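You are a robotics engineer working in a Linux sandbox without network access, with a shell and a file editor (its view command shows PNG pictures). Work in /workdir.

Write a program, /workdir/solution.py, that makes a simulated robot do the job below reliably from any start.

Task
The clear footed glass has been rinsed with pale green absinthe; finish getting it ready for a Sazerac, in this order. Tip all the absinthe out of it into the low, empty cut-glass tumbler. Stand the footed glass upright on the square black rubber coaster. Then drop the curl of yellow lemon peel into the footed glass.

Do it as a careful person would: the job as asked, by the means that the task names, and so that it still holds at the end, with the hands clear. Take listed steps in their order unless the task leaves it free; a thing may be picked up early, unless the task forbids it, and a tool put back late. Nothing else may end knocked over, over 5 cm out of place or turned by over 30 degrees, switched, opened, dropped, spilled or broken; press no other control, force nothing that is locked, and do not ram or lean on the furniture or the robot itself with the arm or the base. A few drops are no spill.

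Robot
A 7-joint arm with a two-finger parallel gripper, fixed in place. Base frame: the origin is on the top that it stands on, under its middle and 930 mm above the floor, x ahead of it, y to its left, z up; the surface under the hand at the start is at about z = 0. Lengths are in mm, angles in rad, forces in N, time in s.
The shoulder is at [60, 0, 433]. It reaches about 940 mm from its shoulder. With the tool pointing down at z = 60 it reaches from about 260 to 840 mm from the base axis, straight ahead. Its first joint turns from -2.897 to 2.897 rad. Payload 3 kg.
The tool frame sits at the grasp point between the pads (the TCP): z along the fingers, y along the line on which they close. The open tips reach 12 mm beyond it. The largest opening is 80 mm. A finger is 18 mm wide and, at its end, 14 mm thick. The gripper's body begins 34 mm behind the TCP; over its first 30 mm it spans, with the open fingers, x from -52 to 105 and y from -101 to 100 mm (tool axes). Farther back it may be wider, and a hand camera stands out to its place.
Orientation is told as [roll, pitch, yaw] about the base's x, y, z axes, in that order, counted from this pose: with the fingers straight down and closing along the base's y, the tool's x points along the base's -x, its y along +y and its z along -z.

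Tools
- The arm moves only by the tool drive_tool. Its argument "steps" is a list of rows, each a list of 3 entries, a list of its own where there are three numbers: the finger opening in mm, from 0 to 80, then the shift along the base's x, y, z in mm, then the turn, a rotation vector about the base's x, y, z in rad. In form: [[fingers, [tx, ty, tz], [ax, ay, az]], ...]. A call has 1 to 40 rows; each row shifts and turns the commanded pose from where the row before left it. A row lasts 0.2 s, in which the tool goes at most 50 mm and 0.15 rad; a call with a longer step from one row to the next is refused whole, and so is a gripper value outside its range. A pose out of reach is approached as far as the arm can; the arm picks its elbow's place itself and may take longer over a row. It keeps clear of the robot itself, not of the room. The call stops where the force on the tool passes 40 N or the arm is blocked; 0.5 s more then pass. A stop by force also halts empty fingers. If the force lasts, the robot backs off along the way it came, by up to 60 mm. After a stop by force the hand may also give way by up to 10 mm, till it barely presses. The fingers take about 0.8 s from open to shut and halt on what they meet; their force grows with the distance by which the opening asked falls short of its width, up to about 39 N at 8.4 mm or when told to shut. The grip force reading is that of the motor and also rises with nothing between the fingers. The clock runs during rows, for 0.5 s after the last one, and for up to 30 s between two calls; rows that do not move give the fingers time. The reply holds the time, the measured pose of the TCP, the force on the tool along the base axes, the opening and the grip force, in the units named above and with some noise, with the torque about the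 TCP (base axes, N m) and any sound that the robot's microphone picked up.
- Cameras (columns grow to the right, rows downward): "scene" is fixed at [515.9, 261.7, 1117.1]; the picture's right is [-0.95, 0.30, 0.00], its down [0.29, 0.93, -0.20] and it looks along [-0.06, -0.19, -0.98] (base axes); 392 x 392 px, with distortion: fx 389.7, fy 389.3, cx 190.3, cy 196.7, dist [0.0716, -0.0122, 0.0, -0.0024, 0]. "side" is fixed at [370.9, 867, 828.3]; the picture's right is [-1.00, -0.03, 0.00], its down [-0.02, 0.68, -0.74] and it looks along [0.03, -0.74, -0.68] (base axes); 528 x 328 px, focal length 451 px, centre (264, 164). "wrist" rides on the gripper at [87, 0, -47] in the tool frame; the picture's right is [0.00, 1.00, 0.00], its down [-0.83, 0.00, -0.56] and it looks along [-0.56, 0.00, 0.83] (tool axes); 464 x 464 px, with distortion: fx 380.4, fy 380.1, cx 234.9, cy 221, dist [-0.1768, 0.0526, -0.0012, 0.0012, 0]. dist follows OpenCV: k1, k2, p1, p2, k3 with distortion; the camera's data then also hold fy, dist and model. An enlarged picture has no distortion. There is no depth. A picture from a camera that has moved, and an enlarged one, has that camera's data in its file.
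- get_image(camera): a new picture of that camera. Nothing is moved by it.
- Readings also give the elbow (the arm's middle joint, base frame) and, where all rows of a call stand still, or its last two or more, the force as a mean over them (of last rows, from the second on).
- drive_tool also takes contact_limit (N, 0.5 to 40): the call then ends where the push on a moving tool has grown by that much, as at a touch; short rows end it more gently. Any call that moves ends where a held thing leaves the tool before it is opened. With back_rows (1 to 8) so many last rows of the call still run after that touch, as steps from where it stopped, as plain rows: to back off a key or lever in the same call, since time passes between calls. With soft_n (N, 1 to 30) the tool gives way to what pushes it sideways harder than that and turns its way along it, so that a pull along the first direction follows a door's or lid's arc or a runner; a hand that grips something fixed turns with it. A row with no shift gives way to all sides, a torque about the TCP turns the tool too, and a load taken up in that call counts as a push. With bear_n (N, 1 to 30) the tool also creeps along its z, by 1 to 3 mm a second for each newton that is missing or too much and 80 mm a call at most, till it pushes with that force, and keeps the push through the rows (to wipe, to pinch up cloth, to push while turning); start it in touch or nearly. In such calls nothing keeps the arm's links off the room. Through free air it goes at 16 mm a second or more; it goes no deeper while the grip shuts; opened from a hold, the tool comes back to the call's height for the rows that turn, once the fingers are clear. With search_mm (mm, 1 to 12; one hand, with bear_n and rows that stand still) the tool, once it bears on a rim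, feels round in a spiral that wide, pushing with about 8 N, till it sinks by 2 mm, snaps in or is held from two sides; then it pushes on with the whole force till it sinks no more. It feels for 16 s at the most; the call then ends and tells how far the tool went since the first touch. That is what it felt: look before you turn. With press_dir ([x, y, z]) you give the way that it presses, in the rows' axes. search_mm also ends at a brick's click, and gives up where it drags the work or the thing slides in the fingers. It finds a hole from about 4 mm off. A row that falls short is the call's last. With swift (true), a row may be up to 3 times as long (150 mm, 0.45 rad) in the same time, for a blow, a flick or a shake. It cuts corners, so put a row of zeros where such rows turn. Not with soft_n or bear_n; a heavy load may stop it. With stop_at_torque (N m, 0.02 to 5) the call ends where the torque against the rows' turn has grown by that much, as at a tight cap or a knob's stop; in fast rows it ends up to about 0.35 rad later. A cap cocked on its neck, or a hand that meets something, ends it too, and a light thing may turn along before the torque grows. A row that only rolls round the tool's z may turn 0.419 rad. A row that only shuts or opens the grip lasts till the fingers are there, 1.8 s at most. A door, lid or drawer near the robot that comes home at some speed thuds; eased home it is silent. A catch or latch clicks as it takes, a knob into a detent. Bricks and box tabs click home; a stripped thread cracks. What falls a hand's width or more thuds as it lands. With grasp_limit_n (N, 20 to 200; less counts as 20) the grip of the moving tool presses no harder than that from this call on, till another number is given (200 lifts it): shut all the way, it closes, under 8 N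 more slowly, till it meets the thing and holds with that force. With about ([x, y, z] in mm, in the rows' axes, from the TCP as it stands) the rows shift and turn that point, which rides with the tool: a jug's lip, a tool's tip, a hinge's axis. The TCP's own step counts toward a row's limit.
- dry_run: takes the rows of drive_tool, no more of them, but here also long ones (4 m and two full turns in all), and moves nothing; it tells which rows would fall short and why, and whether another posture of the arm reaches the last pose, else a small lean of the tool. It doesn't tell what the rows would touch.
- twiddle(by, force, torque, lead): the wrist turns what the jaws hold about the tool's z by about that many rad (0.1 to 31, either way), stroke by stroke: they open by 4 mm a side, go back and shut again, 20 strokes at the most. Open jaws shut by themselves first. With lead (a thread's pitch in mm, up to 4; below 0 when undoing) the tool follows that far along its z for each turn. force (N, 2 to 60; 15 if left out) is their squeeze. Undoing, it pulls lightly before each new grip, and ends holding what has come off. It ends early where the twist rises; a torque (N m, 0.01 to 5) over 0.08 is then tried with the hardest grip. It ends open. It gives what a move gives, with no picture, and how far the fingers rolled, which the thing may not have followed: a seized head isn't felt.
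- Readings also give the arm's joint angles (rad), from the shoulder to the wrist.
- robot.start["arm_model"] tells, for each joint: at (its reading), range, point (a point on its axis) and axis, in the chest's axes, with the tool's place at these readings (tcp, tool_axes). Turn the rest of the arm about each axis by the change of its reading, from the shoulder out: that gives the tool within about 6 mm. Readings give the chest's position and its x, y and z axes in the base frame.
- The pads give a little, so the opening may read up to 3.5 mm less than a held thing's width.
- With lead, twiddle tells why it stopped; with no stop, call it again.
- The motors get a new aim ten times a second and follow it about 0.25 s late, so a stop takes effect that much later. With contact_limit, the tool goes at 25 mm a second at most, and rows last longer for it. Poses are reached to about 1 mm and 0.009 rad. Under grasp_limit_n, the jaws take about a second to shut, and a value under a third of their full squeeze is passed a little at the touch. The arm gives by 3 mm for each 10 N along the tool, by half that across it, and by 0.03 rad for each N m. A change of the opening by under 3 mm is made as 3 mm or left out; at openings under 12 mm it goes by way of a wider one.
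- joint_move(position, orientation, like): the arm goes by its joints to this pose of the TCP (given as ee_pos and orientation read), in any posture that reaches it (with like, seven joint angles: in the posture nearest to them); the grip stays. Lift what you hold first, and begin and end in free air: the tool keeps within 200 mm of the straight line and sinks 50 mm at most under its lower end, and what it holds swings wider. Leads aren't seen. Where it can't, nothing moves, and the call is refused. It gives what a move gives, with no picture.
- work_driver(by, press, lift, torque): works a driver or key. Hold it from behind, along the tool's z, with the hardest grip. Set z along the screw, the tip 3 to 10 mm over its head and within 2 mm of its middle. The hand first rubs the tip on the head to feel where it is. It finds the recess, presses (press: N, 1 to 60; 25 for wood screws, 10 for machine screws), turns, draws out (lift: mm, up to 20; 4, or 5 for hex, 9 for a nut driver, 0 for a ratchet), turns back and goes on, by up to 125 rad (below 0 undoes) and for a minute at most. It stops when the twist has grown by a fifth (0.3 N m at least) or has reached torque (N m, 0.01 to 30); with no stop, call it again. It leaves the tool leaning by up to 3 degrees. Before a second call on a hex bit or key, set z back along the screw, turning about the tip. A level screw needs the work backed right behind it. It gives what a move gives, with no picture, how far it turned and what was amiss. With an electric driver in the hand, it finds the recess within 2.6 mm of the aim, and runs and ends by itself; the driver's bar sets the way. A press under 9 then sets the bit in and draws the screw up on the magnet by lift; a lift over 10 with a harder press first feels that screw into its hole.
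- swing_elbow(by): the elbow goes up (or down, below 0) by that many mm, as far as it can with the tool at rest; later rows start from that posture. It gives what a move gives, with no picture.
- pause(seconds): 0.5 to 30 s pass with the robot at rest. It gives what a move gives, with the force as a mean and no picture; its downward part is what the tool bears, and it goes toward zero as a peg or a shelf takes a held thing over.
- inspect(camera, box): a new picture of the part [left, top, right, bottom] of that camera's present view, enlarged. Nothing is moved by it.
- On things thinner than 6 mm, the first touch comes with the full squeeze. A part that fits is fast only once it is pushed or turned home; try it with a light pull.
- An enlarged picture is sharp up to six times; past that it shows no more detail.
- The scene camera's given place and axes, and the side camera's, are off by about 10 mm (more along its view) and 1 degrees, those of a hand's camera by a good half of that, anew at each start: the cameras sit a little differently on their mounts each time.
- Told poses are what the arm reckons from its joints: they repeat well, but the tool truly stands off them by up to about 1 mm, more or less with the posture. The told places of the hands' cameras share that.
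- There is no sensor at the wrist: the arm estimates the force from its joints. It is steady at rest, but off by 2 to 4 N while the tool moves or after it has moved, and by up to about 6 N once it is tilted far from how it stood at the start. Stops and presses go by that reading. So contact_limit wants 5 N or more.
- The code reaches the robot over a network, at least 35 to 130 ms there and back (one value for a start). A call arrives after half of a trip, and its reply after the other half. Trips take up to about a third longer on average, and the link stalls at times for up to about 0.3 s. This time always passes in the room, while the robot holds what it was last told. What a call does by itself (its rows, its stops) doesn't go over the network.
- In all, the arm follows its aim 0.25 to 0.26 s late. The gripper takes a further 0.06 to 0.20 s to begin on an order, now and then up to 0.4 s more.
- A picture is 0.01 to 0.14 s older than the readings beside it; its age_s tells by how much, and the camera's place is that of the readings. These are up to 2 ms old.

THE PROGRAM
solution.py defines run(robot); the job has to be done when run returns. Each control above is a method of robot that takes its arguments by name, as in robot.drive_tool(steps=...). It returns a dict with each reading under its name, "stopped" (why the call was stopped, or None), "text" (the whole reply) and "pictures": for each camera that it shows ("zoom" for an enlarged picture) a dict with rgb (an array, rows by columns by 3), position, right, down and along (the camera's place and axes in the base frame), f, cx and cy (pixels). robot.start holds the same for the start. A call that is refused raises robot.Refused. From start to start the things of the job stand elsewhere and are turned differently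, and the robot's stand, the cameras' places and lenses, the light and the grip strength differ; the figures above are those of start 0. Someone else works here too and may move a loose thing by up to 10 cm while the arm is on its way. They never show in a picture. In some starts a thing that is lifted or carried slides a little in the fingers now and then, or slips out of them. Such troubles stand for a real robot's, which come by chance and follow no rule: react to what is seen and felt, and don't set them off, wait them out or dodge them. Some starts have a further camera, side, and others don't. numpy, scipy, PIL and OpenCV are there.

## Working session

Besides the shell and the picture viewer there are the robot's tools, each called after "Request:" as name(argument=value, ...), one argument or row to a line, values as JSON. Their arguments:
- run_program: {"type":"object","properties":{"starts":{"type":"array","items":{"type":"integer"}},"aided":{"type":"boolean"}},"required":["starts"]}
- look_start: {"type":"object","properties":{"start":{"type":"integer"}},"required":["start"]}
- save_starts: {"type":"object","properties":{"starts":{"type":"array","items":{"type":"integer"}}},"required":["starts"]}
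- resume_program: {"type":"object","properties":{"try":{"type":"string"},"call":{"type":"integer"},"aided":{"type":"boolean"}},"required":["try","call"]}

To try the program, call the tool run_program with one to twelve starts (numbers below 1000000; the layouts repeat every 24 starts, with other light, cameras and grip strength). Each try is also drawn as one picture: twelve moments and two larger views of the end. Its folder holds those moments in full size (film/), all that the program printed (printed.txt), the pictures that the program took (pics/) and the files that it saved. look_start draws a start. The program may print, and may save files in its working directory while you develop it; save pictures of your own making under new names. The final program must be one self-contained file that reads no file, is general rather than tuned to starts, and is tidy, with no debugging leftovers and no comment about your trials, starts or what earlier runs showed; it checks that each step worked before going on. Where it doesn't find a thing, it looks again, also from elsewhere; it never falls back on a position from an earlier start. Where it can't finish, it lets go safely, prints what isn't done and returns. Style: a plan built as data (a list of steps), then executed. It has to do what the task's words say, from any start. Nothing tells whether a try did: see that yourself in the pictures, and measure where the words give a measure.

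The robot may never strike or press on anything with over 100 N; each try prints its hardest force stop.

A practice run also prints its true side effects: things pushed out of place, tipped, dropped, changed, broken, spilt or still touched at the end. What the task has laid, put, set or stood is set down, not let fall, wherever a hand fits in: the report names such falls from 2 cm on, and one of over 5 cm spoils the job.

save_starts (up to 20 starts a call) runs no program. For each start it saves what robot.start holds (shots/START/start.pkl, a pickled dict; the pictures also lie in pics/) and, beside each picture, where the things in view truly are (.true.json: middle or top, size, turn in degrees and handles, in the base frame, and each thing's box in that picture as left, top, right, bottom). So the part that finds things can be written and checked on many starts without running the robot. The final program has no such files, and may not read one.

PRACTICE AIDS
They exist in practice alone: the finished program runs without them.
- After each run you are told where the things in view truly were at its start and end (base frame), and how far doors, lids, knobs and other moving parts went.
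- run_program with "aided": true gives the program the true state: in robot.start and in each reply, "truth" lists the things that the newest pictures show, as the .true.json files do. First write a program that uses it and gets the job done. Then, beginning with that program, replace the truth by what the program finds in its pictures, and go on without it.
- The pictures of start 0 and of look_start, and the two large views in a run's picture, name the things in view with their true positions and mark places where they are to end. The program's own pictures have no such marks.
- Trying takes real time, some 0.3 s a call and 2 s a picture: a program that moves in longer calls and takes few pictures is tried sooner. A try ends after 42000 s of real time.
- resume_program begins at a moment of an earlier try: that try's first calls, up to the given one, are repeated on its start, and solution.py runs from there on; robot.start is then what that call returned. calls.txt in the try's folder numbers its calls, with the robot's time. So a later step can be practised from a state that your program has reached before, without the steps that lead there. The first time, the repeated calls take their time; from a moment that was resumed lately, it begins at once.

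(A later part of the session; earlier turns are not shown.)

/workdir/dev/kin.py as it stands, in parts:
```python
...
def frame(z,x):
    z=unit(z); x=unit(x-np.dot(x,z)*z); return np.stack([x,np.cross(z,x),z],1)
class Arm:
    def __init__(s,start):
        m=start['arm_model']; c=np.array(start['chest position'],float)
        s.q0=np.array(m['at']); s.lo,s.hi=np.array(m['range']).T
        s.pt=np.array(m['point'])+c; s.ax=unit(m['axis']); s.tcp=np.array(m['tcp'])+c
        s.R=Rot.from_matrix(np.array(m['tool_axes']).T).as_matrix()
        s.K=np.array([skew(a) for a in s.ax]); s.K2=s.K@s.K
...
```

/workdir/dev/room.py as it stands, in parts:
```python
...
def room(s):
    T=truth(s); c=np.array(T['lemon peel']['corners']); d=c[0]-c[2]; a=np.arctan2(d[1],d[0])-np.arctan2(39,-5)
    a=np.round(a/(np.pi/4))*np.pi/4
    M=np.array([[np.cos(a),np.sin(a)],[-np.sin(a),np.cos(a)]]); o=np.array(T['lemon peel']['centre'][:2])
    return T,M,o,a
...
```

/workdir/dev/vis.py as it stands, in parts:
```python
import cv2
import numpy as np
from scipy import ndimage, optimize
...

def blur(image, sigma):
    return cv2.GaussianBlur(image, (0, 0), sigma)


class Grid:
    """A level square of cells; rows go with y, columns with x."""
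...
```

View /workdir/pics/a.png

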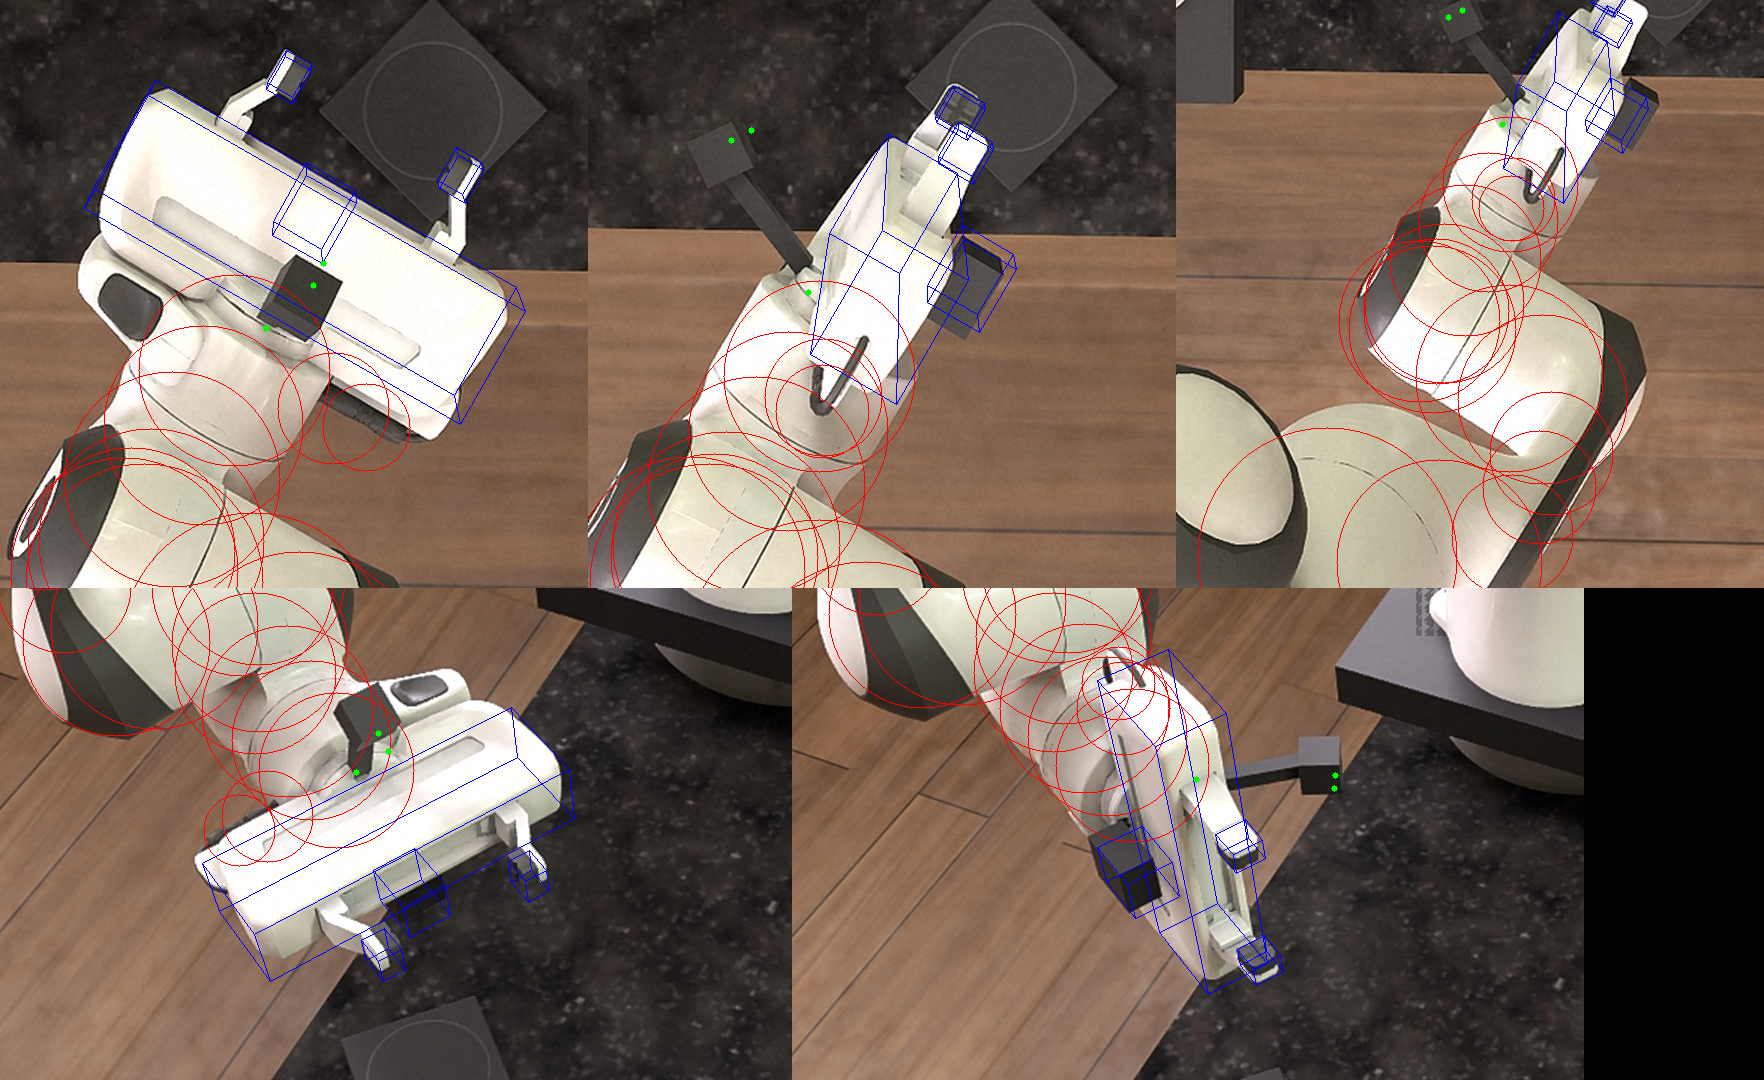

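View /workdir/pics/b.png

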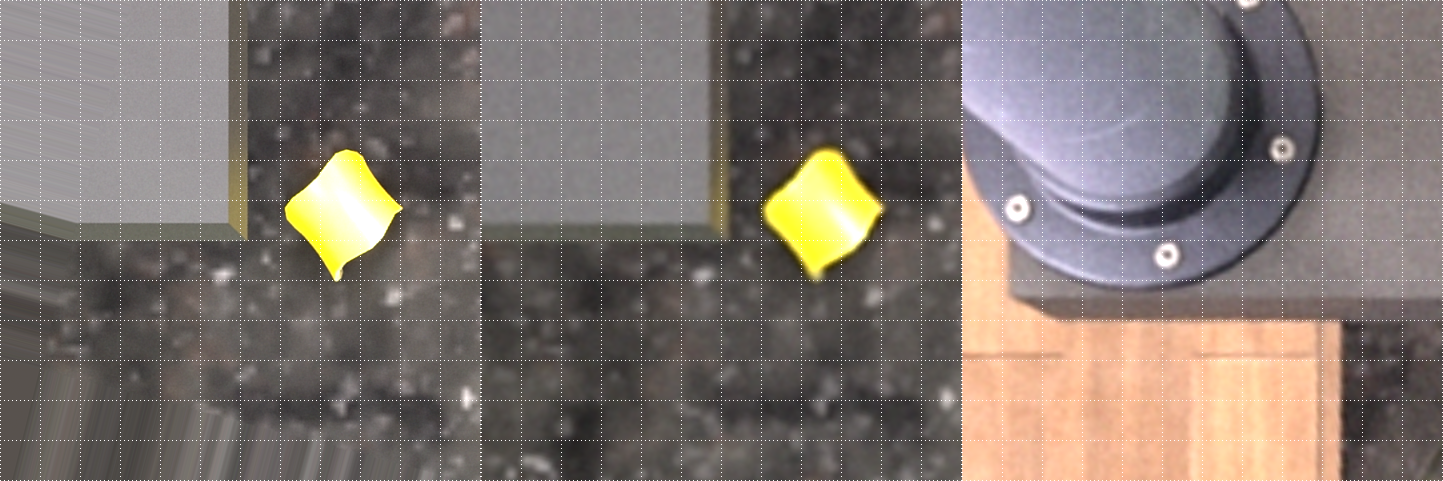

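```bash
cd /workdir
cat > dev/arm.py <<'E'
import itertools
from collections import namedtuple

import numpy as np
from scipy import ndimage
from scipy.spatial.transform import Rotation as Rot

from vis import *

# ---------------------------------------------------------------- poses (4 x 4 matrices, in any batch shape)

X, Y, Z = np.eye(3)


def vector(x, y, z):
    return np.stack(np.broadcast_arrays(x, y, z), -1).astype(float)


def shift(offset):
    offset = np.asarray(offset, float)
    pose = np.tile(np.eye(4), offset.shape[:-1] + (1, 1))
    pose[..., :3, 3] = offset
    return pose


def turn(rotation_vector):
    rotation_vector = np.asarray(rotation_vector, float)
    batch = rotation_vector.shape[:-1]
    pose = shift(np.zeros(batch + (3,)))
    pose[..., :3, :3] = Rot.from_rotvec(rotation_vector.reshape(-1, 3)).as_matrix().reshape(batch + (3, 3))
    return pose


def about(axis, degrees):
    return turn(np.radians(degrees)[..., None] * axis)


def turn_between(a, b):
    """The rotation vector, in base axes, that takes pose a's axes to pose b's."""
    change = b[..., :3, :3] @ np.swapaxes(a[..., :3, :3], -1, -2)
    return Rot.from_matrix(change.reshape(-1, 3, 3)).as_rotvec().reshape(change.shape[:-1])


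def place_of(pose):
    return pose[..., :3, 3]


def carried(pose, points):
    """Points given in a pose's own axes, in the base frame."""
    return np.asarray(points) @ np.swapaxes(pose[..., :3, :3], -1, -2) + place_of(pose)[..., None, :]


def bearing(point):
    """Direction of a point as seen from the shoulder, in degrees."""
    return np.degrees(np.arctan2(point[..., 1] - SHOULDER[1], point[..., 0] - SHOULDER[0]))


def blend(a, b, share):
    """The pose that lies a share of the straight way from a to b."""
    share = np.asarray(share, float)[..., None]
    place = place_of(a) + share * (place_of(b) - place_of(a))
    return shift(place) @ turn(share * turn_between(a, b)) @ shift(-place_of(a)) @ a


def line(a, b, count):
    """Poses on the straight way from a to b; they are counted along the axis before the matrices."""
    return blend(a[..., None, :, :], b[..., None, :, :], np.arange(1, count + 1) / count)


def arc(a, b, count):
    """Like line, but bent round the shoulder."""
    def swing(degrees):
        return shift(SHOULDER) @ about(Z, degrees) @ shift(-SHOULDER)

    angle = bearing(place_of(b)) - bearing(place_of(a))
    return swing(angle[..., None] * np.arange(1, count + 1) / count) @ line(a, swing(-angle) @ b, count)


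def chain(*paths):
    batch = np.broadcast_shapes(*(p.shape[:-3] for p in paths))
    return np.concatenate([np.broadcast_to(p, batch + p.shape[-3:]) for p in paths], -3)


def last(path):
    return path[..., -1, :, :]


# ---------------------------------------------------------------- the robot's shape

SHOULDER = np.array([60.0, 0.0, 433.0])
POINTING_DOWN = about(Y, 180)
POINTING_LEVEL = about(Y, -90) @ about(X, 180)
CAMERA_ON_TOOL = shift([87, 0, -47]) @ about(Y, -34.2) @ about(Z, 90)
PLATE = np.array([[-198, -130, 62], [147, 216, 100]])
STAND_COLUMNS = [(-165, 168, 30, 1500), (0, 0, 125, 100), (60, 0, 85, 500), (-20, 0, 90, 240)]  # x, y, radius, top

# Spheres (x, y, z, radius) of the links after joints 3, 5, 6 and 7, from the shoulder, with all joints at zero.
LINK_SPHERES = {
    2: [(0, 0, 230, 62), (80, 45, 316, 62), (80, -45, 316, 62)],
    4: [(0, 0, 420, 62), (0, 0, 480, 60), (0, 50, 520, 50), (0, 82, 570, 34), (0, 90, 615, 36), (0, 88, 655, 42),
        (0, 55, 700, 55), (0, 82, 700, 52)],
    5: [(0, -5, 700, 52), (-45, 0, 700, 52), (-88, 0, 678, 50), (-88, 0, 715, 50), (-88, 0, 745, 48)],
    6: [(-88, 0, 775, 46), (-88, -50, 783, 27), (-88, -72, 783, 22), (-88, 55, 805, 14)],
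}
# Spheres of the gripper's body and of the camera with its stalk, in the tool frame.
HAND_SPHERES = np.array(
    [(x, y, -47, 13) for x in (-9, 9) for y in range(-88, 89, 22)]
    + [(0, y, -76, 23) for y in (-80, -53, -26, 26, 53, 80)] + [(0, 0, -80, 31), (0, 95, -98, 12)]
    + [(-42, y, z, 11) for y in (-6, 6) for z in (-49, -66)]
    + [(x, 0, -101 + 0.42 * x, 7) for x in (35, 50, 65, 78)]
    + [(*carried(CAMERA_ON_TOOL, [[x, y, z]])[0], 8) for x in (-7, 7) for y in (-7, 7) for z in (-9, -22)], float)


def finger_spheres(opening):
    return np.array([(0, side * (opening / 2 + out), z, radius)
                     for side in (-1, 1) for out, z, radius in ((6, 3, 9), (12, -14, 11), (14, -28, 12))], float)


class Arm:
    """Kinematics for many postures at once."""

    def __init__(self, start):
        model, chest = start["arm_model"], np.array(start["chest position"])
        self.rest = np.array(model["at"])
        self.low, self.high = np.array(model["range"]).T
        self.points = np.array(model["point"]) + chest
        self.axes = np.array(model["axis"]) / np.linalg.norm(model["axis"], axis=1, keepdims=True)
        self.tool = shift(model["tcp"] + chest) @ turn(Rot.from_matrix(np.array(model["tool_axes"]).T).as_rotvec())
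        self.unfold = np.linalg.inv(self.links(np.zeros(7))) @ shift(SHOULDER)

    def links(self, joints):
        """How each link has moved from the rest posture."""
        moves = shift(self.points) @ turn((joints - self.rest)[..., None] * self.axes) @ shift(-self.points)
        return np.stack(list(itertools.accumulate(np.moveaxis(moves, -3, 0), np.matmul)), -3)

    def pose(self, joints):
        return last(self.links(joints)) @ self.tool

    def solve(self, joints, goal, rounds):
        """Joints that reach the goal with the least motion, as the robot itself picks them, and the miss in mm."""
        for done in range(rounds + 1):
            links = self.links(joints)
            pose = last(links) @ self.tool
            error = np.concatenate([(place_of(goal) - place_of(pose)) / 1000, turn_between(pose, goal)], -1)
            if done == rounds:
                return joints, np.linalg.norm(error * [1000, 1000, 1000, 200, 200, 200], axis=-1)
            axes = (links[..., :3, :3] @ self.axes[..., None])[..., 0]
            points = (links[..., :3, :3] @ self.points[..., None])[..., 0] + place_of(links)
            effect = np.concatenate([np.cross(axes, place_of(pose)[..., None, :] - points) / 1000, axes], -1)
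            square = np.swapaxes(effect, -1, -2) @ effect + 2e-4 * np.eye(6)
            step = (effect @ np.linalg.solve(square, error[..., None]))[..., 0]
            step *= 0.4 / np.maximum(np.abs(step).max(-1, keepdims=True), 0.4)
            joints = np.clip(joints + step, self.low + 0.02, self.high - 0.02)

    def track(self, joints, path):
        """The postures along a path of tool poses, and the worst miss."""
        postures, worst = [], 0.0
        for goal in np.moveaxis(path, -3, 0):
            joints, miss = self.solve(joints, goal, 3)
            postures.append(joints)
            worst = np.maximum(worst, miss)
        return np.stack(postures, -2), worst

    def spheres(self, joints, extra):
        """Centres and radii of the spheres of links, hand and further ones that ride with the tool."""
        links = self.links(joints)
        groups = [(links[..., k, :, :] @ self.unfold[k], np.array(s, float)) for k, s in LINK_SPHERES.items()]
        groups += [(last(links) @ self.tool, s) for s in (HAND_SPHERES, extra)]
        return np.concatenate([carried(pose, s[:, :3]) for pose, s in groups], -2), np.concatenate([s[:, 3] for _, s in groups])


# ---------------------------------------------------------------- the room

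UNKNOWN_HEIGHT = 300.0


def outside(across, up):
    """Distance from a solid, given how far a point lies beyond its sides and beyond its top."""
    return np.hypot(np.maximum(across, 0), np.maximum(up, 0)) + np.minimum(np.maximum(across, up), 0)


def column_distance(points, x, y, radius, top):
    return outside(np.hypot(points[..., 0] - x, points[..., 1] - y) - radius, points[..., 2] - top)


def stand_distance(points):
    beyond = np.abs(points - PLATE.mean(0)) - np.ptp(PLATE, axis=0) / 2
    plate = outside(outside(beyond[..., 0], beyond[..., 1]), beyond[..., 2])
    return np.min([plate] + [column_distance(points, *column) for column in STAND_COLUMNS], 0)


class Room:
    """What the arm has to keep clear of: the things of the job, and a height map of everything else."""

    def __init__(self):
        self.places, self.grid, self.field = {}, None, None

    def set_heights(self, grid, heights):
        levels = grid.cell * (np.arange(int((UNKNOWN_HEIGHT + 60) / grid.cell)) + 0.5)
        solid = levels < heights[..., None]
        distance = ndimage.distance_transform_edt(~solid) - 0.5
        self.grid, self.field = grid, (grid.cell * distance).astype(np.float32)

    def clutter_distance(self, points):
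        if self.field is None:
            return points[..., 2] - UNKNOWN_HEIGHT
        cells = (points - np.r_[self.grid.corner, self.grid.cell / 2]) / self.grid.cell
        distance = ndimage.map_coordinates(self.field, np.moveaxis(cells[..., [1, 0, 2]], -1, 0), order=1, mode="nearest")
        return np.maximum(distance, points[..., 2] - UNKNOWN_HEIGHT)

    def gaps(self, centres, radii, touching=()):
        """Room round each sphere. A gap to something whose place is well known counts double."""
        known = [stand_distance(centres)]
        known += [column_distance(centres, *xy, thing.radius, thing.top)
                  for thing, xy in self.places.items() if thing not in touching]
        return np.minimum(2 * (np.min(known, 0) - radii), self.clutter_distance(centres) - radii)
E
cat > dev/plan.py <<'E'
from arm import *

# ---------------------------------------------------------------- paths

GRIP_HEIGHT = 76.0
GLASS_GRIP = shift([-5, 0, GRIP_HEIGHT]) @ POINTING_LEVEL  # the tool as seen from the middle of the glass's foot
GLASS_PROFILE = [(0, 34), (52, 31), (85, 35), (116, 38.5)]  # height, radius
STAND_OFF = 55.0
CARRY_HEIGHTS = (110.0, 185.0)
# Tilt of the glass, how far its lip is short of the tumbler's middle, and the lip's height.
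POUR_PROFILE = np.array([(12, 50, 195), (24, 38, 168), (36, 27, 145), (46, 20, 131), (55, 15, 122), (63, 12, 117), (70, 11, 113),
                         (78, 9, 109), (86, 7, 106), (95, 5, 104), (105, 2, 104), (115, 0, 106)], float)
LEAST_GAP = 6.0
NO_WAY = 1000.0

Leg = namedtuple("Leg", "path load touching")


def options(*ranges):
    """All combinations of the ranges' values, one in each row."""
    return np.array(list(itertools.product(*ranges)), float)


def glass_spheres(grip):
    """Points on the held glass, in the tool frame."""
    angle = np.radians(np.arange(0, 360, 40))
    points = np.concatenate([vector(r * np.cos(angle), r * np.sin(angle), z) for z, r in GLASS_PROFILE])
    return np.c_[carried(np.linalg.inv(grip), points), np.zeros(len(points))]


def raised(pose, by):
    return shift(vector(0, 0, by)) @ pose


def backed(pose, by):
    return pose @ shift(vector(0, 0, -np.asarray(by)))


def standing(xy, z, heading):
    """The glass upright at xy; heading is the way the tool points, counted from straight outward."""
    return shift(vector(xy[0], xy[1], z)) @ about(Z, bearing(xy) + heading)


def pick_glass_legs(xy, way):
    """From the hover before the glass: down, in, and up with it."""
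    heading, lift = way.T
    grasp = standing(xy, 0, heading) @ GLASS_GRIP
    ready = backed(grasp, STAND_OFF)
    hover = raised(backed(ready, 25), lift)
    fingers = finger_spheres(80)
    return hover, [Leg(line(hover, ready, 4), fingers, ()),
                   Leg(line(ready, grasp, 2), fingers, (GLASS,)),
                   Leg(line(grasp, raised(grasp, lift), 4), fingers, (GLASS,))]


def pour_legs(pose, grip, xy, way):
    """Over to the tumbler, then tilt with the lip over its mouth, and come upright again."""
    heading, side, skew, lift = (column[..., None] for column in way.T)
    tilt, short, lip = (np.concatenate([first + 0 * lift, rest + 0 * lift], -1)
                        for first, rest in zip((0, 60, GLASS.top + lift), POUR_PROFILE.T))
    glass = (standing(xy, lip, heading - side * skew) @ shift(vector(0, -side * short, 0)) @ about(X, -side * tilt)
             @ shift(vector(0, -side * GLASS.radius, -GLASS.top)) @ about(Z, side * skew))
    tilting = glass @ grip
    hover = tilting[..., 0, :, :]
    fingers = finger_spheres(70)
    load = np.r_[fingers, glass_spheres(grip)]
    return [Leg(carry_path(pose, hover), load, (GLASS,)),
            Leg(tilting[..., 1:, :, :], load, (GLASS,))]


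def carry_path(pose, goal):
    """Up to the higher of the two poses, round to the goal, and down to it."""
    rise = place_of(goal)[..., 2] - place_of(pose)[..., 2]
    first, second = raised(pose, np.maximum(rise, 0)), raised(goal, np.maximum(-rise, 0))
    return chain(line(pose, first, 2), arc(first, second, 12), line(second, goal, 2))


def place_legs(pose, grip, xy, way):
    """Over to the coaster, down, and away from the glass with open fingers."""
    heading, lift = way.T
    down = standing(xy, COASTER.top, heading) @ grip
    hover = raised(down, lift)
    away = shift(-STAND_OFF * (standing(xy, 0, heading)[..., :3, 0])) @ down
    return [Leg(carry_path(pose, hover), np.r_[finger_spheres(70), glass_spheres(grip)], (GLASS,)),
            Leg(line(hover, down, 4), finger_spheres(70), (GLASS,)),
            Leg(chain(line(down, away, 2), line(away, raised(away, lift), 4)), finger_spheres(80), (GLASS,))]


HEADINGS = np.arange(-140, 141, 10)
PICK_WAYS = options(HEADINGS, CARRY_HEIGHTS)
POUR_WAYS = options(HEADINGS[::2], (-1, 1), (0, 35), CARRY_HEIGHTS)
PLACE_WAYS = options(HEADINGS, CARRY_HEIGHTS)


class Planner:
    """Rates and picks ways for the arm: lower is better, and NO_WAY or more can't be driven."""

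    def __init__(self, arm, room):
        self.arm, self.room = arm, room

    def gap(self, joints, load, touching=()):
        centres, radii = self.arm.spheres(joints, load)
        gaps = self.room.gaps(centres, radii, touching)
        body = len(radii) - len(load)
        above = 2 * (centres[..., :body, 2] - radii[:body])
        return np.minimum(gaps.min(-1), above.min(-1))

    def strain(self, joints, load, touching=()):
        """The cost of postures: nearness to things and to joint limits, and an elbow that is low or far back."""
        gap = self.gap(joints, load, touching)
        spare = np.minimum(joints - self.arm.low, self.arm.high - joints).min(-1)
        elbow = carried(self.arm.links(joints)[..., 2, :, :], self.arm.points[3:4])[..., 0, :]
        cost = 10 * np.exp(-np.maximum(gap, -20) / 14) + 5 * np.exp(-spare / 0.12)
        cost += (np.maximum(600 - elbow[..., 2], 0) / 200) ** 2 + (np.maximum(-0.3 - joints[..., 1], 0) / 0.3) ** 2
        return cost + NO_WAY * ((gap < LEAST_GAP) | (spare < 0.04))

    def rate(self, joints, legs):
        """The cost of driving the legs from these postures, and the postures at the end of each leg."""
        cost, ends = np.zeros(len(joints)), []
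        for leg in legs:
            live = cost < NO_WAY
            path = np.broadcast_to(leg.path, (len(joints),) + leg.path.shape[-3:])
            joints = joints.copy()
            if live.any():
                postures, miss = self.arm.track(joints[live], path[live])
                travel = np.abs(np.diff(postures, axis=1, prepend=joints[live, None])).max(-1)
                part = 0.15 * travel.sum(1) + NO_WAY * ((miss > 1.5) | (travel.max(1) > 0.6))
                part[part < NO_WAY] += self.strain(postures[part < NO_WAY], leg.load, leg.touching).max(1, initial=0)
                cost[live] += part
                joints[live] = postures[:, -1]
            ends.append(joints)
        return cost, ends

    def postures(self, poses, wrists):
        """Postures that reach the poses, with the elbow and wrist in several places, and which pose each reaches."""
        seeds = options(range(len(poses)), (-0.9, -0.45, 0, 0.45, 0.9), wrists)
        index, swivel, wrist = seeds[:, 0].astype(int), seeds[:, 1], seeds[:, 2]
        goal = poses[index]
        joints = np.tile([0, 0.5, 0, 2.2, 0, 1.3, 0], (len(seeds), 1))
        joints[:, 0], joints[:, 2], joints[:, 4] = np.radians(bearing(place_of(backed(goal, 200)))) + swivel, -swivel, wrist
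        rolled = (np.swapaxes(self.arm.pose(joints)[:, :3, :3], 1, 2) @ turn_between(self.arm.pose(joints), goal)[..., None])
        joints[:, 6] = (rolled[:, 2, 0] + 3.9) % (2 * np.pi) - 3.9
        joints, miss = self.arm.solve(np.clip(joints, self.arm.low, self.arm.high), goal, 25)
        return joints[miss < 0.5], index[miss < 0.5]


def best_of(cost, groups, count):
    """The cheapest drivable entries, the best one of each group only."""
    order = np.argsort(cost)
    order = order[cost[order] < NO_WAY]
    _, firsts = np.unique(groups[order], axis=0, return_index=True)
    return order[np.sort(firsts)][:count]
E
python3 - <<'E'
s=open('/workdir/dev/vis.py').read()
s=s.replace('''import cv2
''','''from collections import namedtuple

import cv2
''').replace('''

def blur(''','''

# The ring by which a thing is found (its height, inner and outer radius) and the cylinder that holds the thing.
Thing = namedtuple("Thing", "name level inner outer radius top")
GLASS = Thing("footed glass", 115.0, 36.2, 38.6, 38.5, 116.0)
TUMBLER = Thing("tumbler", 82.0, 33.8, 37.0, 38.0, 83.0)
COASTER = Thing("coaster", 4.0, 35.5, 37.5, 50.0, 4.0)
PEEL = Thing("lemon peel", 13.0, 0.0, 0.0, 20.0, 21.0)


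def blur(''',1)
open('/workdir/dev/vis.py','w').write(s)
E
cat > dev/tplan.py <<'E'
import sys; sys.path.insert(0,'/workdir/dev')
from room import room,pickle
from plan import *; import time
np.set_printoptions(precision=2,suppress=True,linewidth=170)
MIX={0:(387,484),3:(448,207),5:(157,-568),6:(610,63),11:(538,1),12:(387,320),18:(537,431)}
def fake(s):
    T,M,o,a=room(s); R=Room()
    for th,k in((GLASS,'footed glass'),(TUMBLER,'cut-glass tumbler'),(COASTER,'rubber coaster'),(PEEL,'lemon peel')): R.places[th]=np.array(T[k]['centre'][:2])
    g=Grid(np.mean(list(R.places.values()),0),700,8); P=g.points(0)[...,:2]; Q=(P-o)@M.T
    H=np.where((Q[...,0]>-300)&(Q[...,0]<820)&(Q[...,1]>-325)&(Q[...,1]<380),0,300.)
    H[(Q[...,0]>620)&(Q[...,1]>150)]=300; H[(Q[...,0]<-140)&(Q[...,1]>200)]=300
    H[(Q[...,0]>400)&(Q[...,0]<515)&(Q[...,1]>140)&(H==0)]=30
    m=T['mixing glass']['centre'] if 'mixing glass' in T else MIX.get(s)
    if m is not None: H[g.distance(m)<45]=160
    H[stand_distance(g.points(80))<30]=0
    R.set_heights(g,H); return R,T
if __name__=='__main__':
  for s in map(int,sys.argv[1:] or range(24)):
    R,T=fake(s); A=Arm(pickle.load(open(f'/workdir/shots/{s}/start.pkl','rb'))); P=Planner(A,R); t=time.time()
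    hover,_=pick_glass_legs(R.places[GLASS],PICK_WAYS); q0,ix=P.postures(hover,(-2,2))
    _,legs=pick_glass_legs(R.places[GLASS],PICK_WAYS[ix]); c,e=P.rate(q0,legs)
    b=best_of(c,np.c_[ix//4,np.sign(q0[:,4]),np.round(q0[:,2]/0.6)],24); n1=len(b)
    i,j=options(b,range(len(POUR_WAYS))).astype(int).T
    legs=pour_legs(A.pose(e[-1][i]),GLASS_GRIP,R.places[TUMBLER],POUR_WAYS[j]); c2,e2=P.rate(e[-1][i],legs); c2+=c[i]+POUR_WAYS[j,2]/70
    b2=best_of(c2,np.c_[j//4,np.sign(e2[0][:,4]),np.round(e2[0][:,2]/0.6)],24)
    if not len(b2): print(s,'no pour',n1); continue
    k,l=options(b2,range(len(PLACE_WAYS))).astype(int).T
    legs=place_legs(A.pose(e2[0][k]),GLASS_GRIP,R.places[COASTER],PLACE_WAYS[l]); c3,e3=P.rate(e2[0][k],legs); c3+=c2[k]
    m=c3.argmin(); print(s,n1,len(b2),(c3<NO_WAY).sum(),np.array([c[i[k[m]]],c2[k[m]],c3[m]]),PICK_WAYS[ix[i[k[m]]]],POUR_WAYS[j[k[m]]],PLACE_WAYS[l[m]],q0[i[k[m]]],round(time.time()-t,1),flush=True)
E
python3 dev/tplan.py
```

```text
0 15 5 37 [1.07 2.86 4.46] [-90. 110.] [-40.   1.  35. 110.] [-40. 110.] [ 1.15  0.66  0.06  2.28 -0.82  1.74 -0.12] 1.1
1 24 6 62 [1.06 2.86 5.62] [ 50. 110.] [ 80.   1.  35. 110.] [-110.  185.] [ 0.06  0.57 -0.02  2.52  1.57  1.58  0.05] 2.2
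2 15 11 0 [   1.42    3.36 1003.61] [ 40. 110.] [-140.    1.   35.  185.] [-80. 185.] [1.14 0.72 0.02 2.13 2.04 1.43 0.25] 1.3
3 6 5 36 [5.11 6.74 8.68] [ 70. 185.] [100.   1.  35. 185.] [ 90. 110.] [ 0.55  0.74 -0.    1.82  1.46  1.65  0.58] 0.6
4 16 6 124 [2.01 7.86 9.12] [ 30. 185.] [ 80.   1.  35. 185.] [ 40. 110.] [0.83 0.64 0.43 2.08 2.19 1.08 0.22] 1.2
5 5 8 0 [  12.68   18.18 1018.54] [ 10. 185.] [120.   1.  35. 185.] [  0. 185.] [-1.59  0.49  0.47  2.37  2.76  1.19 -0.08] 0.6
6 21 24 51 [1.25 3.08 7.  ] [140. 110.] [100.   1.  35. 185.] [ 20. 185.] [-0.9   0.8   0.05  1.95  0.31  1.94  0.15] 3.0
7 18 13 119 [1.28 3.33 6.05] [ 80. 110.] [-100.    1.   35.  185.] [-40. 185.] [ 0.67  0.72 -0.41  2.26  1.14  1.9   0.07] 1.6
8 13 15 0 [   1.26    3.03 1003.22] [ 40. 110.] [140.   1.  35. 185.] [ 50. 185.] [0.39 0.68 0.02 2.23 2.01 1.46 0.2 ] 1.5
9 20 2 0 [  11.38   18.97 1019.14] [-70. 110.] [-140.    1.   35.  110.] [-140.  110.] [ 1.23  0.71  0.03  2.16 -1.31  1.66 -0.26] 1.6
10 20 24 49 [1.73 3.88 6.83] [-40. 110.] [140.  -1.  35. 110.] [140. 185.] [-0.33  0.53  0.01  2.7  -1.69  1.59  0.09] 2.7
11 no pour 24
12 5 3 31 [1.83 7.3  9.32] [-10. 110.] [-40.   1.  35. 185.] [-50. 110.] [ 1.49  0.73 -0.63  2.81 -2.34  1.46  0.48] 0.5
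13 7 11 28 [ 2.96  4.58 10.42] [ 70. 185.] [ 80.   1.  35. 185.] [130. 185.] [ 0.63  0.71 -0.01  1.87  1.45  1.65  0.55] 1.0
14 16 24 255 [1.06 2.62 3.8 ] [-80. 110.] [-80.   1.  35. 110.] [-40. 110.] [ 0.74  0.65  0.05  2.3  -1.    1.7  -0.14] 2.3
15 24 21 45 [1.2 2.8 4.4] [-90. 110.] [-80.   1.  35. 110.] [100. 185.] [-0.1   0.71  0.42  2.3  -0.91  1.89  0.03] 2.8
16 15 24 32 [1.49 3.36 5.58] [-140.  185.] [-120.    1.   35.  185.] [ 60. 110.] [-0.47  0.69  0.03  1.88 -0.38  2.12 -0.18] 2.3
17 24 7 77 [1.09 2.86 3.82] [-70. 110.] [-40.   1.  35. 110.] [-60. 110.] [ 0.03  0.59  0.05  2.46 -1.08  1.64 -0.07] 2.0
18 15 24 140 [1.07 3.39 4.9 ] [-50. 110.] [-120.    1.   35.  185.] [ 60. 110.] [ 1.08  0.57  0.02  2.53 -1.56  1.58 -0.04] 2.3
19 9 21 64 [1.09 2.92 4.4 ] [-70. 110.] [-120.    1.   35.  185.] [ 60. 110.] [ 1.27  0.61  0.05  2.42 -1.12  1.64 -0.09] 1.7
20 no pour 3
21 17 5 58 [1.06 3.58 5.15] [-70. 110.] [-20.   1.  35. 110.] [-30. 110.] [ 1.02  0.61  0.04  2.4  -1.14  1.65 -0.11] 1.2
22 15 7 34 [1.89 6.32 9.35] [-60. 110.] [120.  -1.  35. 185.] [130. 185.] [ 1.15  0.59 -0.33  2.6  -1.08  1.4  -0.07] 1.4
23 13 10 80 [3.56 5.67 9.54] [ 20. 185.] [120.   1.  35. 185.] [ 90. 185.] [0.39 0.56 0.45 2.23 2.48 1.11 0.05] 1.4
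```

```bash
cd /workdir; ls -la . dev; cat dev/vis.py
```

```text
.:
total 40
drwxr-xr-x  7 agent agent 4096 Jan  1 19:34 .
drwxr-xr-x 22 root  root  4096 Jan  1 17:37 ..
drwxr-xr-x  3 agent agent 4096 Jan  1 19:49 dev
drwxr-xr-x  2 agent agent 4096 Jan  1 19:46 pics
drwxr-xr-x 19 agent agent 4096 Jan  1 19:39 runs
drwxr-xr-x 26 agent agent 4096 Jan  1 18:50 shots
-rw-r--r--  1 agent agent 1613 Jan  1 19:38 solution.py
drwxr-xr-x  3 agent agent 4096 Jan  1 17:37 start0
-rw-r--r--  1 agent agent  903 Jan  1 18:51 summ.py

dev:
total 72
drwxr-xr-x 3 agent agent 4096 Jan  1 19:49 .
drwxr-xr-x 7 agent agent 4096 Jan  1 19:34 ..
drwxr-xr-x 2 agent agent 4096 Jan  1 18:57 __pycache__
-rw-r--r-- 1 agent agent 9492 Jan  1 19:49 arm.py
-rw-r--r-- 1 agent agent 1613 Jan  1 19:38 collect1.py
-rw-r--r-- 1 agent agent 1014 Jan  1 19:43 data.py
-rw-r--r-- 1 agent agent 2711 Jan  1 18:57 hx.py
-rw-r--r-- 1 agent agent 2344 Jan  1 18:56 kin.py
-rw-r--r-- 1 agent agent  656 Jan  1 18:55 mont.py
-rw-r--r-- 1 agent agent 7278 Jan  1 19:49 plan.py
-rw-r--r-- 1 agent agent 1240 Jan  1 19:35 room.py
-rw-r--r-- 1 agent agent 2105 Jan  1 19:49 tplan.py
-rw-r--r-- 1 agent agent 9548 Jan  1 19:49 vis.py
from collections import namedtuple

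import cv2
import numpy as np
from scipy import ndimage, optimize
from scipy.spatial.transform import Rotation as Rot


# The ring by which a thing is found (its height, inner and outer radius) and the cylinder that holds the thing.
Thing = namedtuple("Thing", "name level inner outer radius top")
GLASS = Thing("footed glass", 115.0, 36.2, 38.6, 38.5, 116.0)
TUMBLER = Thing("tumbler", 82.0, 33.8, 37.0, 38.0, 83.0)
COASTER = Thing("coaster", 4.0, 35.5, 37.5, 50.0, 4.0)
PEEL = Thing("lemon peel", 13.0, 0.0, 0.0, 20.0, 21.0)


def blur(image, sigma):
    return cv2.GaussianBlur(image, (0, 0), sigma)


class Grid:
    """A level square of cells; rows go with y, columns with x."""

    def __init__(self, centre, half, cell):
        self.cell, self.size = cell, 2 * int(half / cell) + 1
        self.corner = np.asarray(centre, float)[:2] - cell * (self.size // 2)

    def place(self, column, row):
        return self.corner + self.cell * np.stack([column, row], -1)

    def points(self, z):
        xy = self.place(*np.meshgrid(np.arange(self.size), np.arange(self.size)))
        return np.dstack([xy, np.full(xy.shape[:2], z)]).astype(np.float32)

    def distance(self, xy):
        return np.linalg.norm(self.points(0)[..., :2] - np.asarray(xy)[:2], axis=-1)


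class Picture:
    """A picture with its camera model; `mount` corrects the camera's told place and axes."""

    def __init__(self, data, mount):
        self.rgb, self.mount = np.asarray(data["rgb"]), mount
        self.told_place = np.array(data["position"], float)
        self.told_axes = Rot.from_matrix(np.array([data["right"], data["down"], data["along"]]).T).as_matrix()
        self.focal = np.array([data["f"], data.get("fy", data["f"])], float)
        self.centre = np.array([data["cx"], data["cy"]], float) - 0.5
        self.dist = np.array(data.get("dist", np.zeros(5)), float)

    def pose(self, mount=None):
        mount = self.mount if mount is None else mount
        return self.told_place + self.told_axes @ mount[:3], self.told_axes @ Rot.from_rotvec(mount[3:]).as_matrix()

    def project(self, points):
        """Pixels of base-frame points, and whether they are in the picture."""
        place, axes = self.pose()
        local = (points - place.astype(points.dtype)) @ axes.astype(points.dtype)
        depth = np.maximum(local[..., 2], 1.0)
        x, y = np.clip(local[..., 0] / depth, -1, 1), np.clip(local[..., 1] / depth, -1, 1)
        if self.dist.any():
            k1, k2, p1, p2, k3 = map(float, self.dist)
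            r = x * x + y * y
            gain = 1 + r * (k1 + r * (k2 + r * k3))
            x, y = x * gain + 2 * p1 * x * y + p2 * (r + 2 * x * x), y * gain + p1 * (r + 2 * y * y) + 2 * p2 * x * y
        u, v = x * self.focal[0] + self.centre[0], y * self.focal[1] + self.centre[1]
        height, width = self.rgb.shape[:2]
        inside = (local[..., 2] > 1) & (u >= 0) & (v >= 0) & (u <= width - 1) & (v <= height - 1)
        return np.stack([u, v], -1).astype(np.float32), inside

    def on_level(self, pixels, z):
        """Where the rays of these pixels meet the height z (for pictures with no distortion)."""
        place, axes = self.pose()
        flat = (np.asarray(pixels, float) - self.centre) / self.focal
        rays = np.concatenate([flat, np.ones_like(flat[..., :1])], -1) @ axes.T
        return place + rays * (z - place[2]) / rays[..., 2:]

    def sample(self, points):
        """Colours seen toward an array of points, and where they are valid."""
        pixels, inside = self.project(points)
        colour = cv2.remap(self.rgb.astype(np.float32), pixels, None, cv2.INTER_CUBIC, borderMode=cv2.BORDER_REPLICATE)
        return colour, inside


def speckle(picture, grid):
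    """The counter's fine pattern as this picture shows it, with light and contrast evened out."""
    colour, valid = picture.sample(grid.points(0))
    grey = np.log(np.maximum(colour.mean(2), 0) + 20)
    band = blur(grey, 1.0) - blur(grey, 4.0)
    return band * valid, valid


def match_patches(first, second, reach, half=14, pitch=22):
    """Cells of one plan view, and where the same patch of pattern lies in another."""
    (a, valid_a), (b, valid_b) = first, second
    size = 2 * half + 1
    usable = ndimage.minimum_filter(valid_a & valid_b, size + 2)
    edge, pairs = half + reach, []
    for row in range(edge, a.shape[0] - edge, pitch):
        for column in range(edge, a.shape[1] - edge, pitch):
            if not usable[row, column]:
                continue
            patch = a[row - half:row + half + 1, column - half:column + half + 1]
            score = cv2.matchTemplate(b[row - edge:row + edge + 1, column - edge:column + edge + 1], patch, cv2.TM_CCOEFF_NORMED)
            _, best, _, (x, y) = cv2.minMaxLoc(score)
            if best > 0.7 and 0 < x < 2 * reach and 0 < y < 2 * reach:
                dx, dy = peak_offset(score[y, x - 1:x + 2]), peak_offset(score[y - 1:y + 2, x])
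                pairs.append([column, row, column + x - reach + dx, row + y - reach + dy])
    return np.array(pairs).reshape(-1, 4)


def peak_offset(three):
    return 0.5 * (three[0] - three[2]) / min(three[0] - 2 * three[1] + three[2], -1e-9)


def calibrate(pictures, centre):
    """Corrects the cameras' mounts so that all pictures agree on the counter's pattern."""
    grid = Grid(centre, 650, 1.4)
    mounts = list({id(p.mount): p.mount for p in pictures}.values())
    slot = [next(k for k, m in enumerate(mounts) if m is p.mount) for p in pictures]
    for reach, tolerance in ((32, 3.0), (4, 0.4)):
        plans = [speckle(p, grid) for p in pictures]
        links = []
        for i in range(len(pictures)):
            for j in range(i):
                found = match_patches(plans[i], plans[j], reach)
                if len(found) < 8:
                    continue
                ends = [grid.place(*found[:, k:k + 2].T) for k in (0, 2)]
                _, keep = cv2.findHomography(ends[0], ends[1], cv2.RANSAC, 1.0)
                if keep is None or keep.sum() < 8:
                    continue
                rays = []
                for k, xy in zip((i, j), ends):
                    place, axes = pictures[k].pose()
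                    xy = xy[keep[:, 0] > 0]
                    rays.append((np.c_[xy, np.zeros(len(xy))] - place) @ axes)
                links.append((i, j, *rays))

        def ground(k, rays, x):
            place, axes = pictures[k].pose(x[slot[k]])
            rays = rays @ axes.T
            return place[:2] - rays[:, :2] * place[2] / rays[:, 2:]

        def errors(x):
            x = x.reshape(-1, 6)
            gaps = [(ground(i, a, x) - ground(j, b, x)).ravel() for i, j, a, b in links]
            return np.concatenate(gaps + [(x / [10, 10, 10, 0.02, 0.02, 0.02]).ravel()])

        scale = np.tile([1, 1, 1, 0.002, 0.002, 0.002], len(mounts))
        fit = optimize.least_squares(errors, np.ravel(mounts), loss="soft_l1", f_scale=tolerance, x_scale=scale)
        for mount, value in zip(mounts, fit.x.reshape(-1, 6)):
            mount[:] = value
    return len(fit.fun) // 2, float(np.sqrt(np.mean(fit.fun ** 2)))


def join_tiles(tiles, whole):
    """One large picture from enlarged parts of a fixed camera's view, all exposed like the whole view."""
    f = float(np.mean([t["f"] for t in tiles]))
    boxes = np.array([(np.r_[0, 0, t["rgb"].shape[1::-1]] - [t["cx"], t["cy"]] * 2) * f / t["f"] for t in tiles])
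    low, high = boxes[:, :2].min(0), boxes[:, 2:].max(0)
    size = tuple(int(n) for n in high - low)
    rgb = np.zeros((size[1], size[0], 3), np.uint8)
    for tile, box in zip(tiles, boxes):
        part = Picture(tile, whole.mount)
        spots = np.dstack(np.meshgrid(*(np.linspace(4, n - 5, 60) for n in part.rgb.shape[1::-1])))
        points = part.on_level(spots, 0)
        gain = np.median((whole.sample(points)[0] + 1) / (part.sample(points)[0] + 1), (0, 1))
        k = f / tile["f"]
        warp = np.c_[k * np.eye(2), box[:2] - low + 0.5 * k - 0.5]
        inside = cv2.warpAffine(np.ones(part.rgb.shape[:2], np.uint8), warp, size, flags=cv2.INTER_NEAREST) > 0
        moved = cv2.warpAffine(part.rgb, warp, size, flags=cv2.INTER_CUBIC, borderMode=cv2.BORDER_REPLICATE)
        rgb[inside] = np.clip(moved[inside] * gain + 0.5, 0, 255)
    return Picture(dict(tiles[0], rgb=rgb, f=f, cx=-low[0], cy=-low[1]), whole.mount)


def line_field(colour, valid, smooth):
    """Direction of fine lines as a complex number of twice the angle; its size is how line-like a spot is."""
    image = blur(np.log(np.maximum(colour, 0) + 25), 0.8)
    gx, gy = cv2.Sobel(image, -1, 1, 0), cv2.Sobel(image, -1, 0, 1)
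    xx, yy, xy = (blur((a * b).sum(2), smooth) for a, b in ((gx, gx), (gy, gy), (gx, gy)))
    valid = ndimage.minimum_filter(valid, 7)
    floor = np.median((xx + yy)[valid]) if valid.any() else 1.0
    return (xx - yy + 2j * xy) / (xx + yy + 0.5 * floor + 1e-9) * valid


def ring_votes(field, cell, inner, outer):
    """For each cell, how well the lines round it follow a ring: 1 at best, about 0 for none."""
    reach = int(outer / cell) + 2
    y, x = np.mgrid[-reach:reach + 1, -reach:reach + 1] * cell
    radius = np.hypot(x, y)
    band = np.clip(np.minimum(radius - inner, outer - radius) / cell + 0.5, 0, 1)
    kernel = band * np.exp(2j * np.arctan2(y, x)) / band.sum()
    return sum(cv2.filter2D(np.ascontiguousarray(part(field), np.float32), -1, part(kernel).astype(np.float32), borderType=cv2.BORDER_CONSTANT)
               for part in (np.real, np.imag))
```

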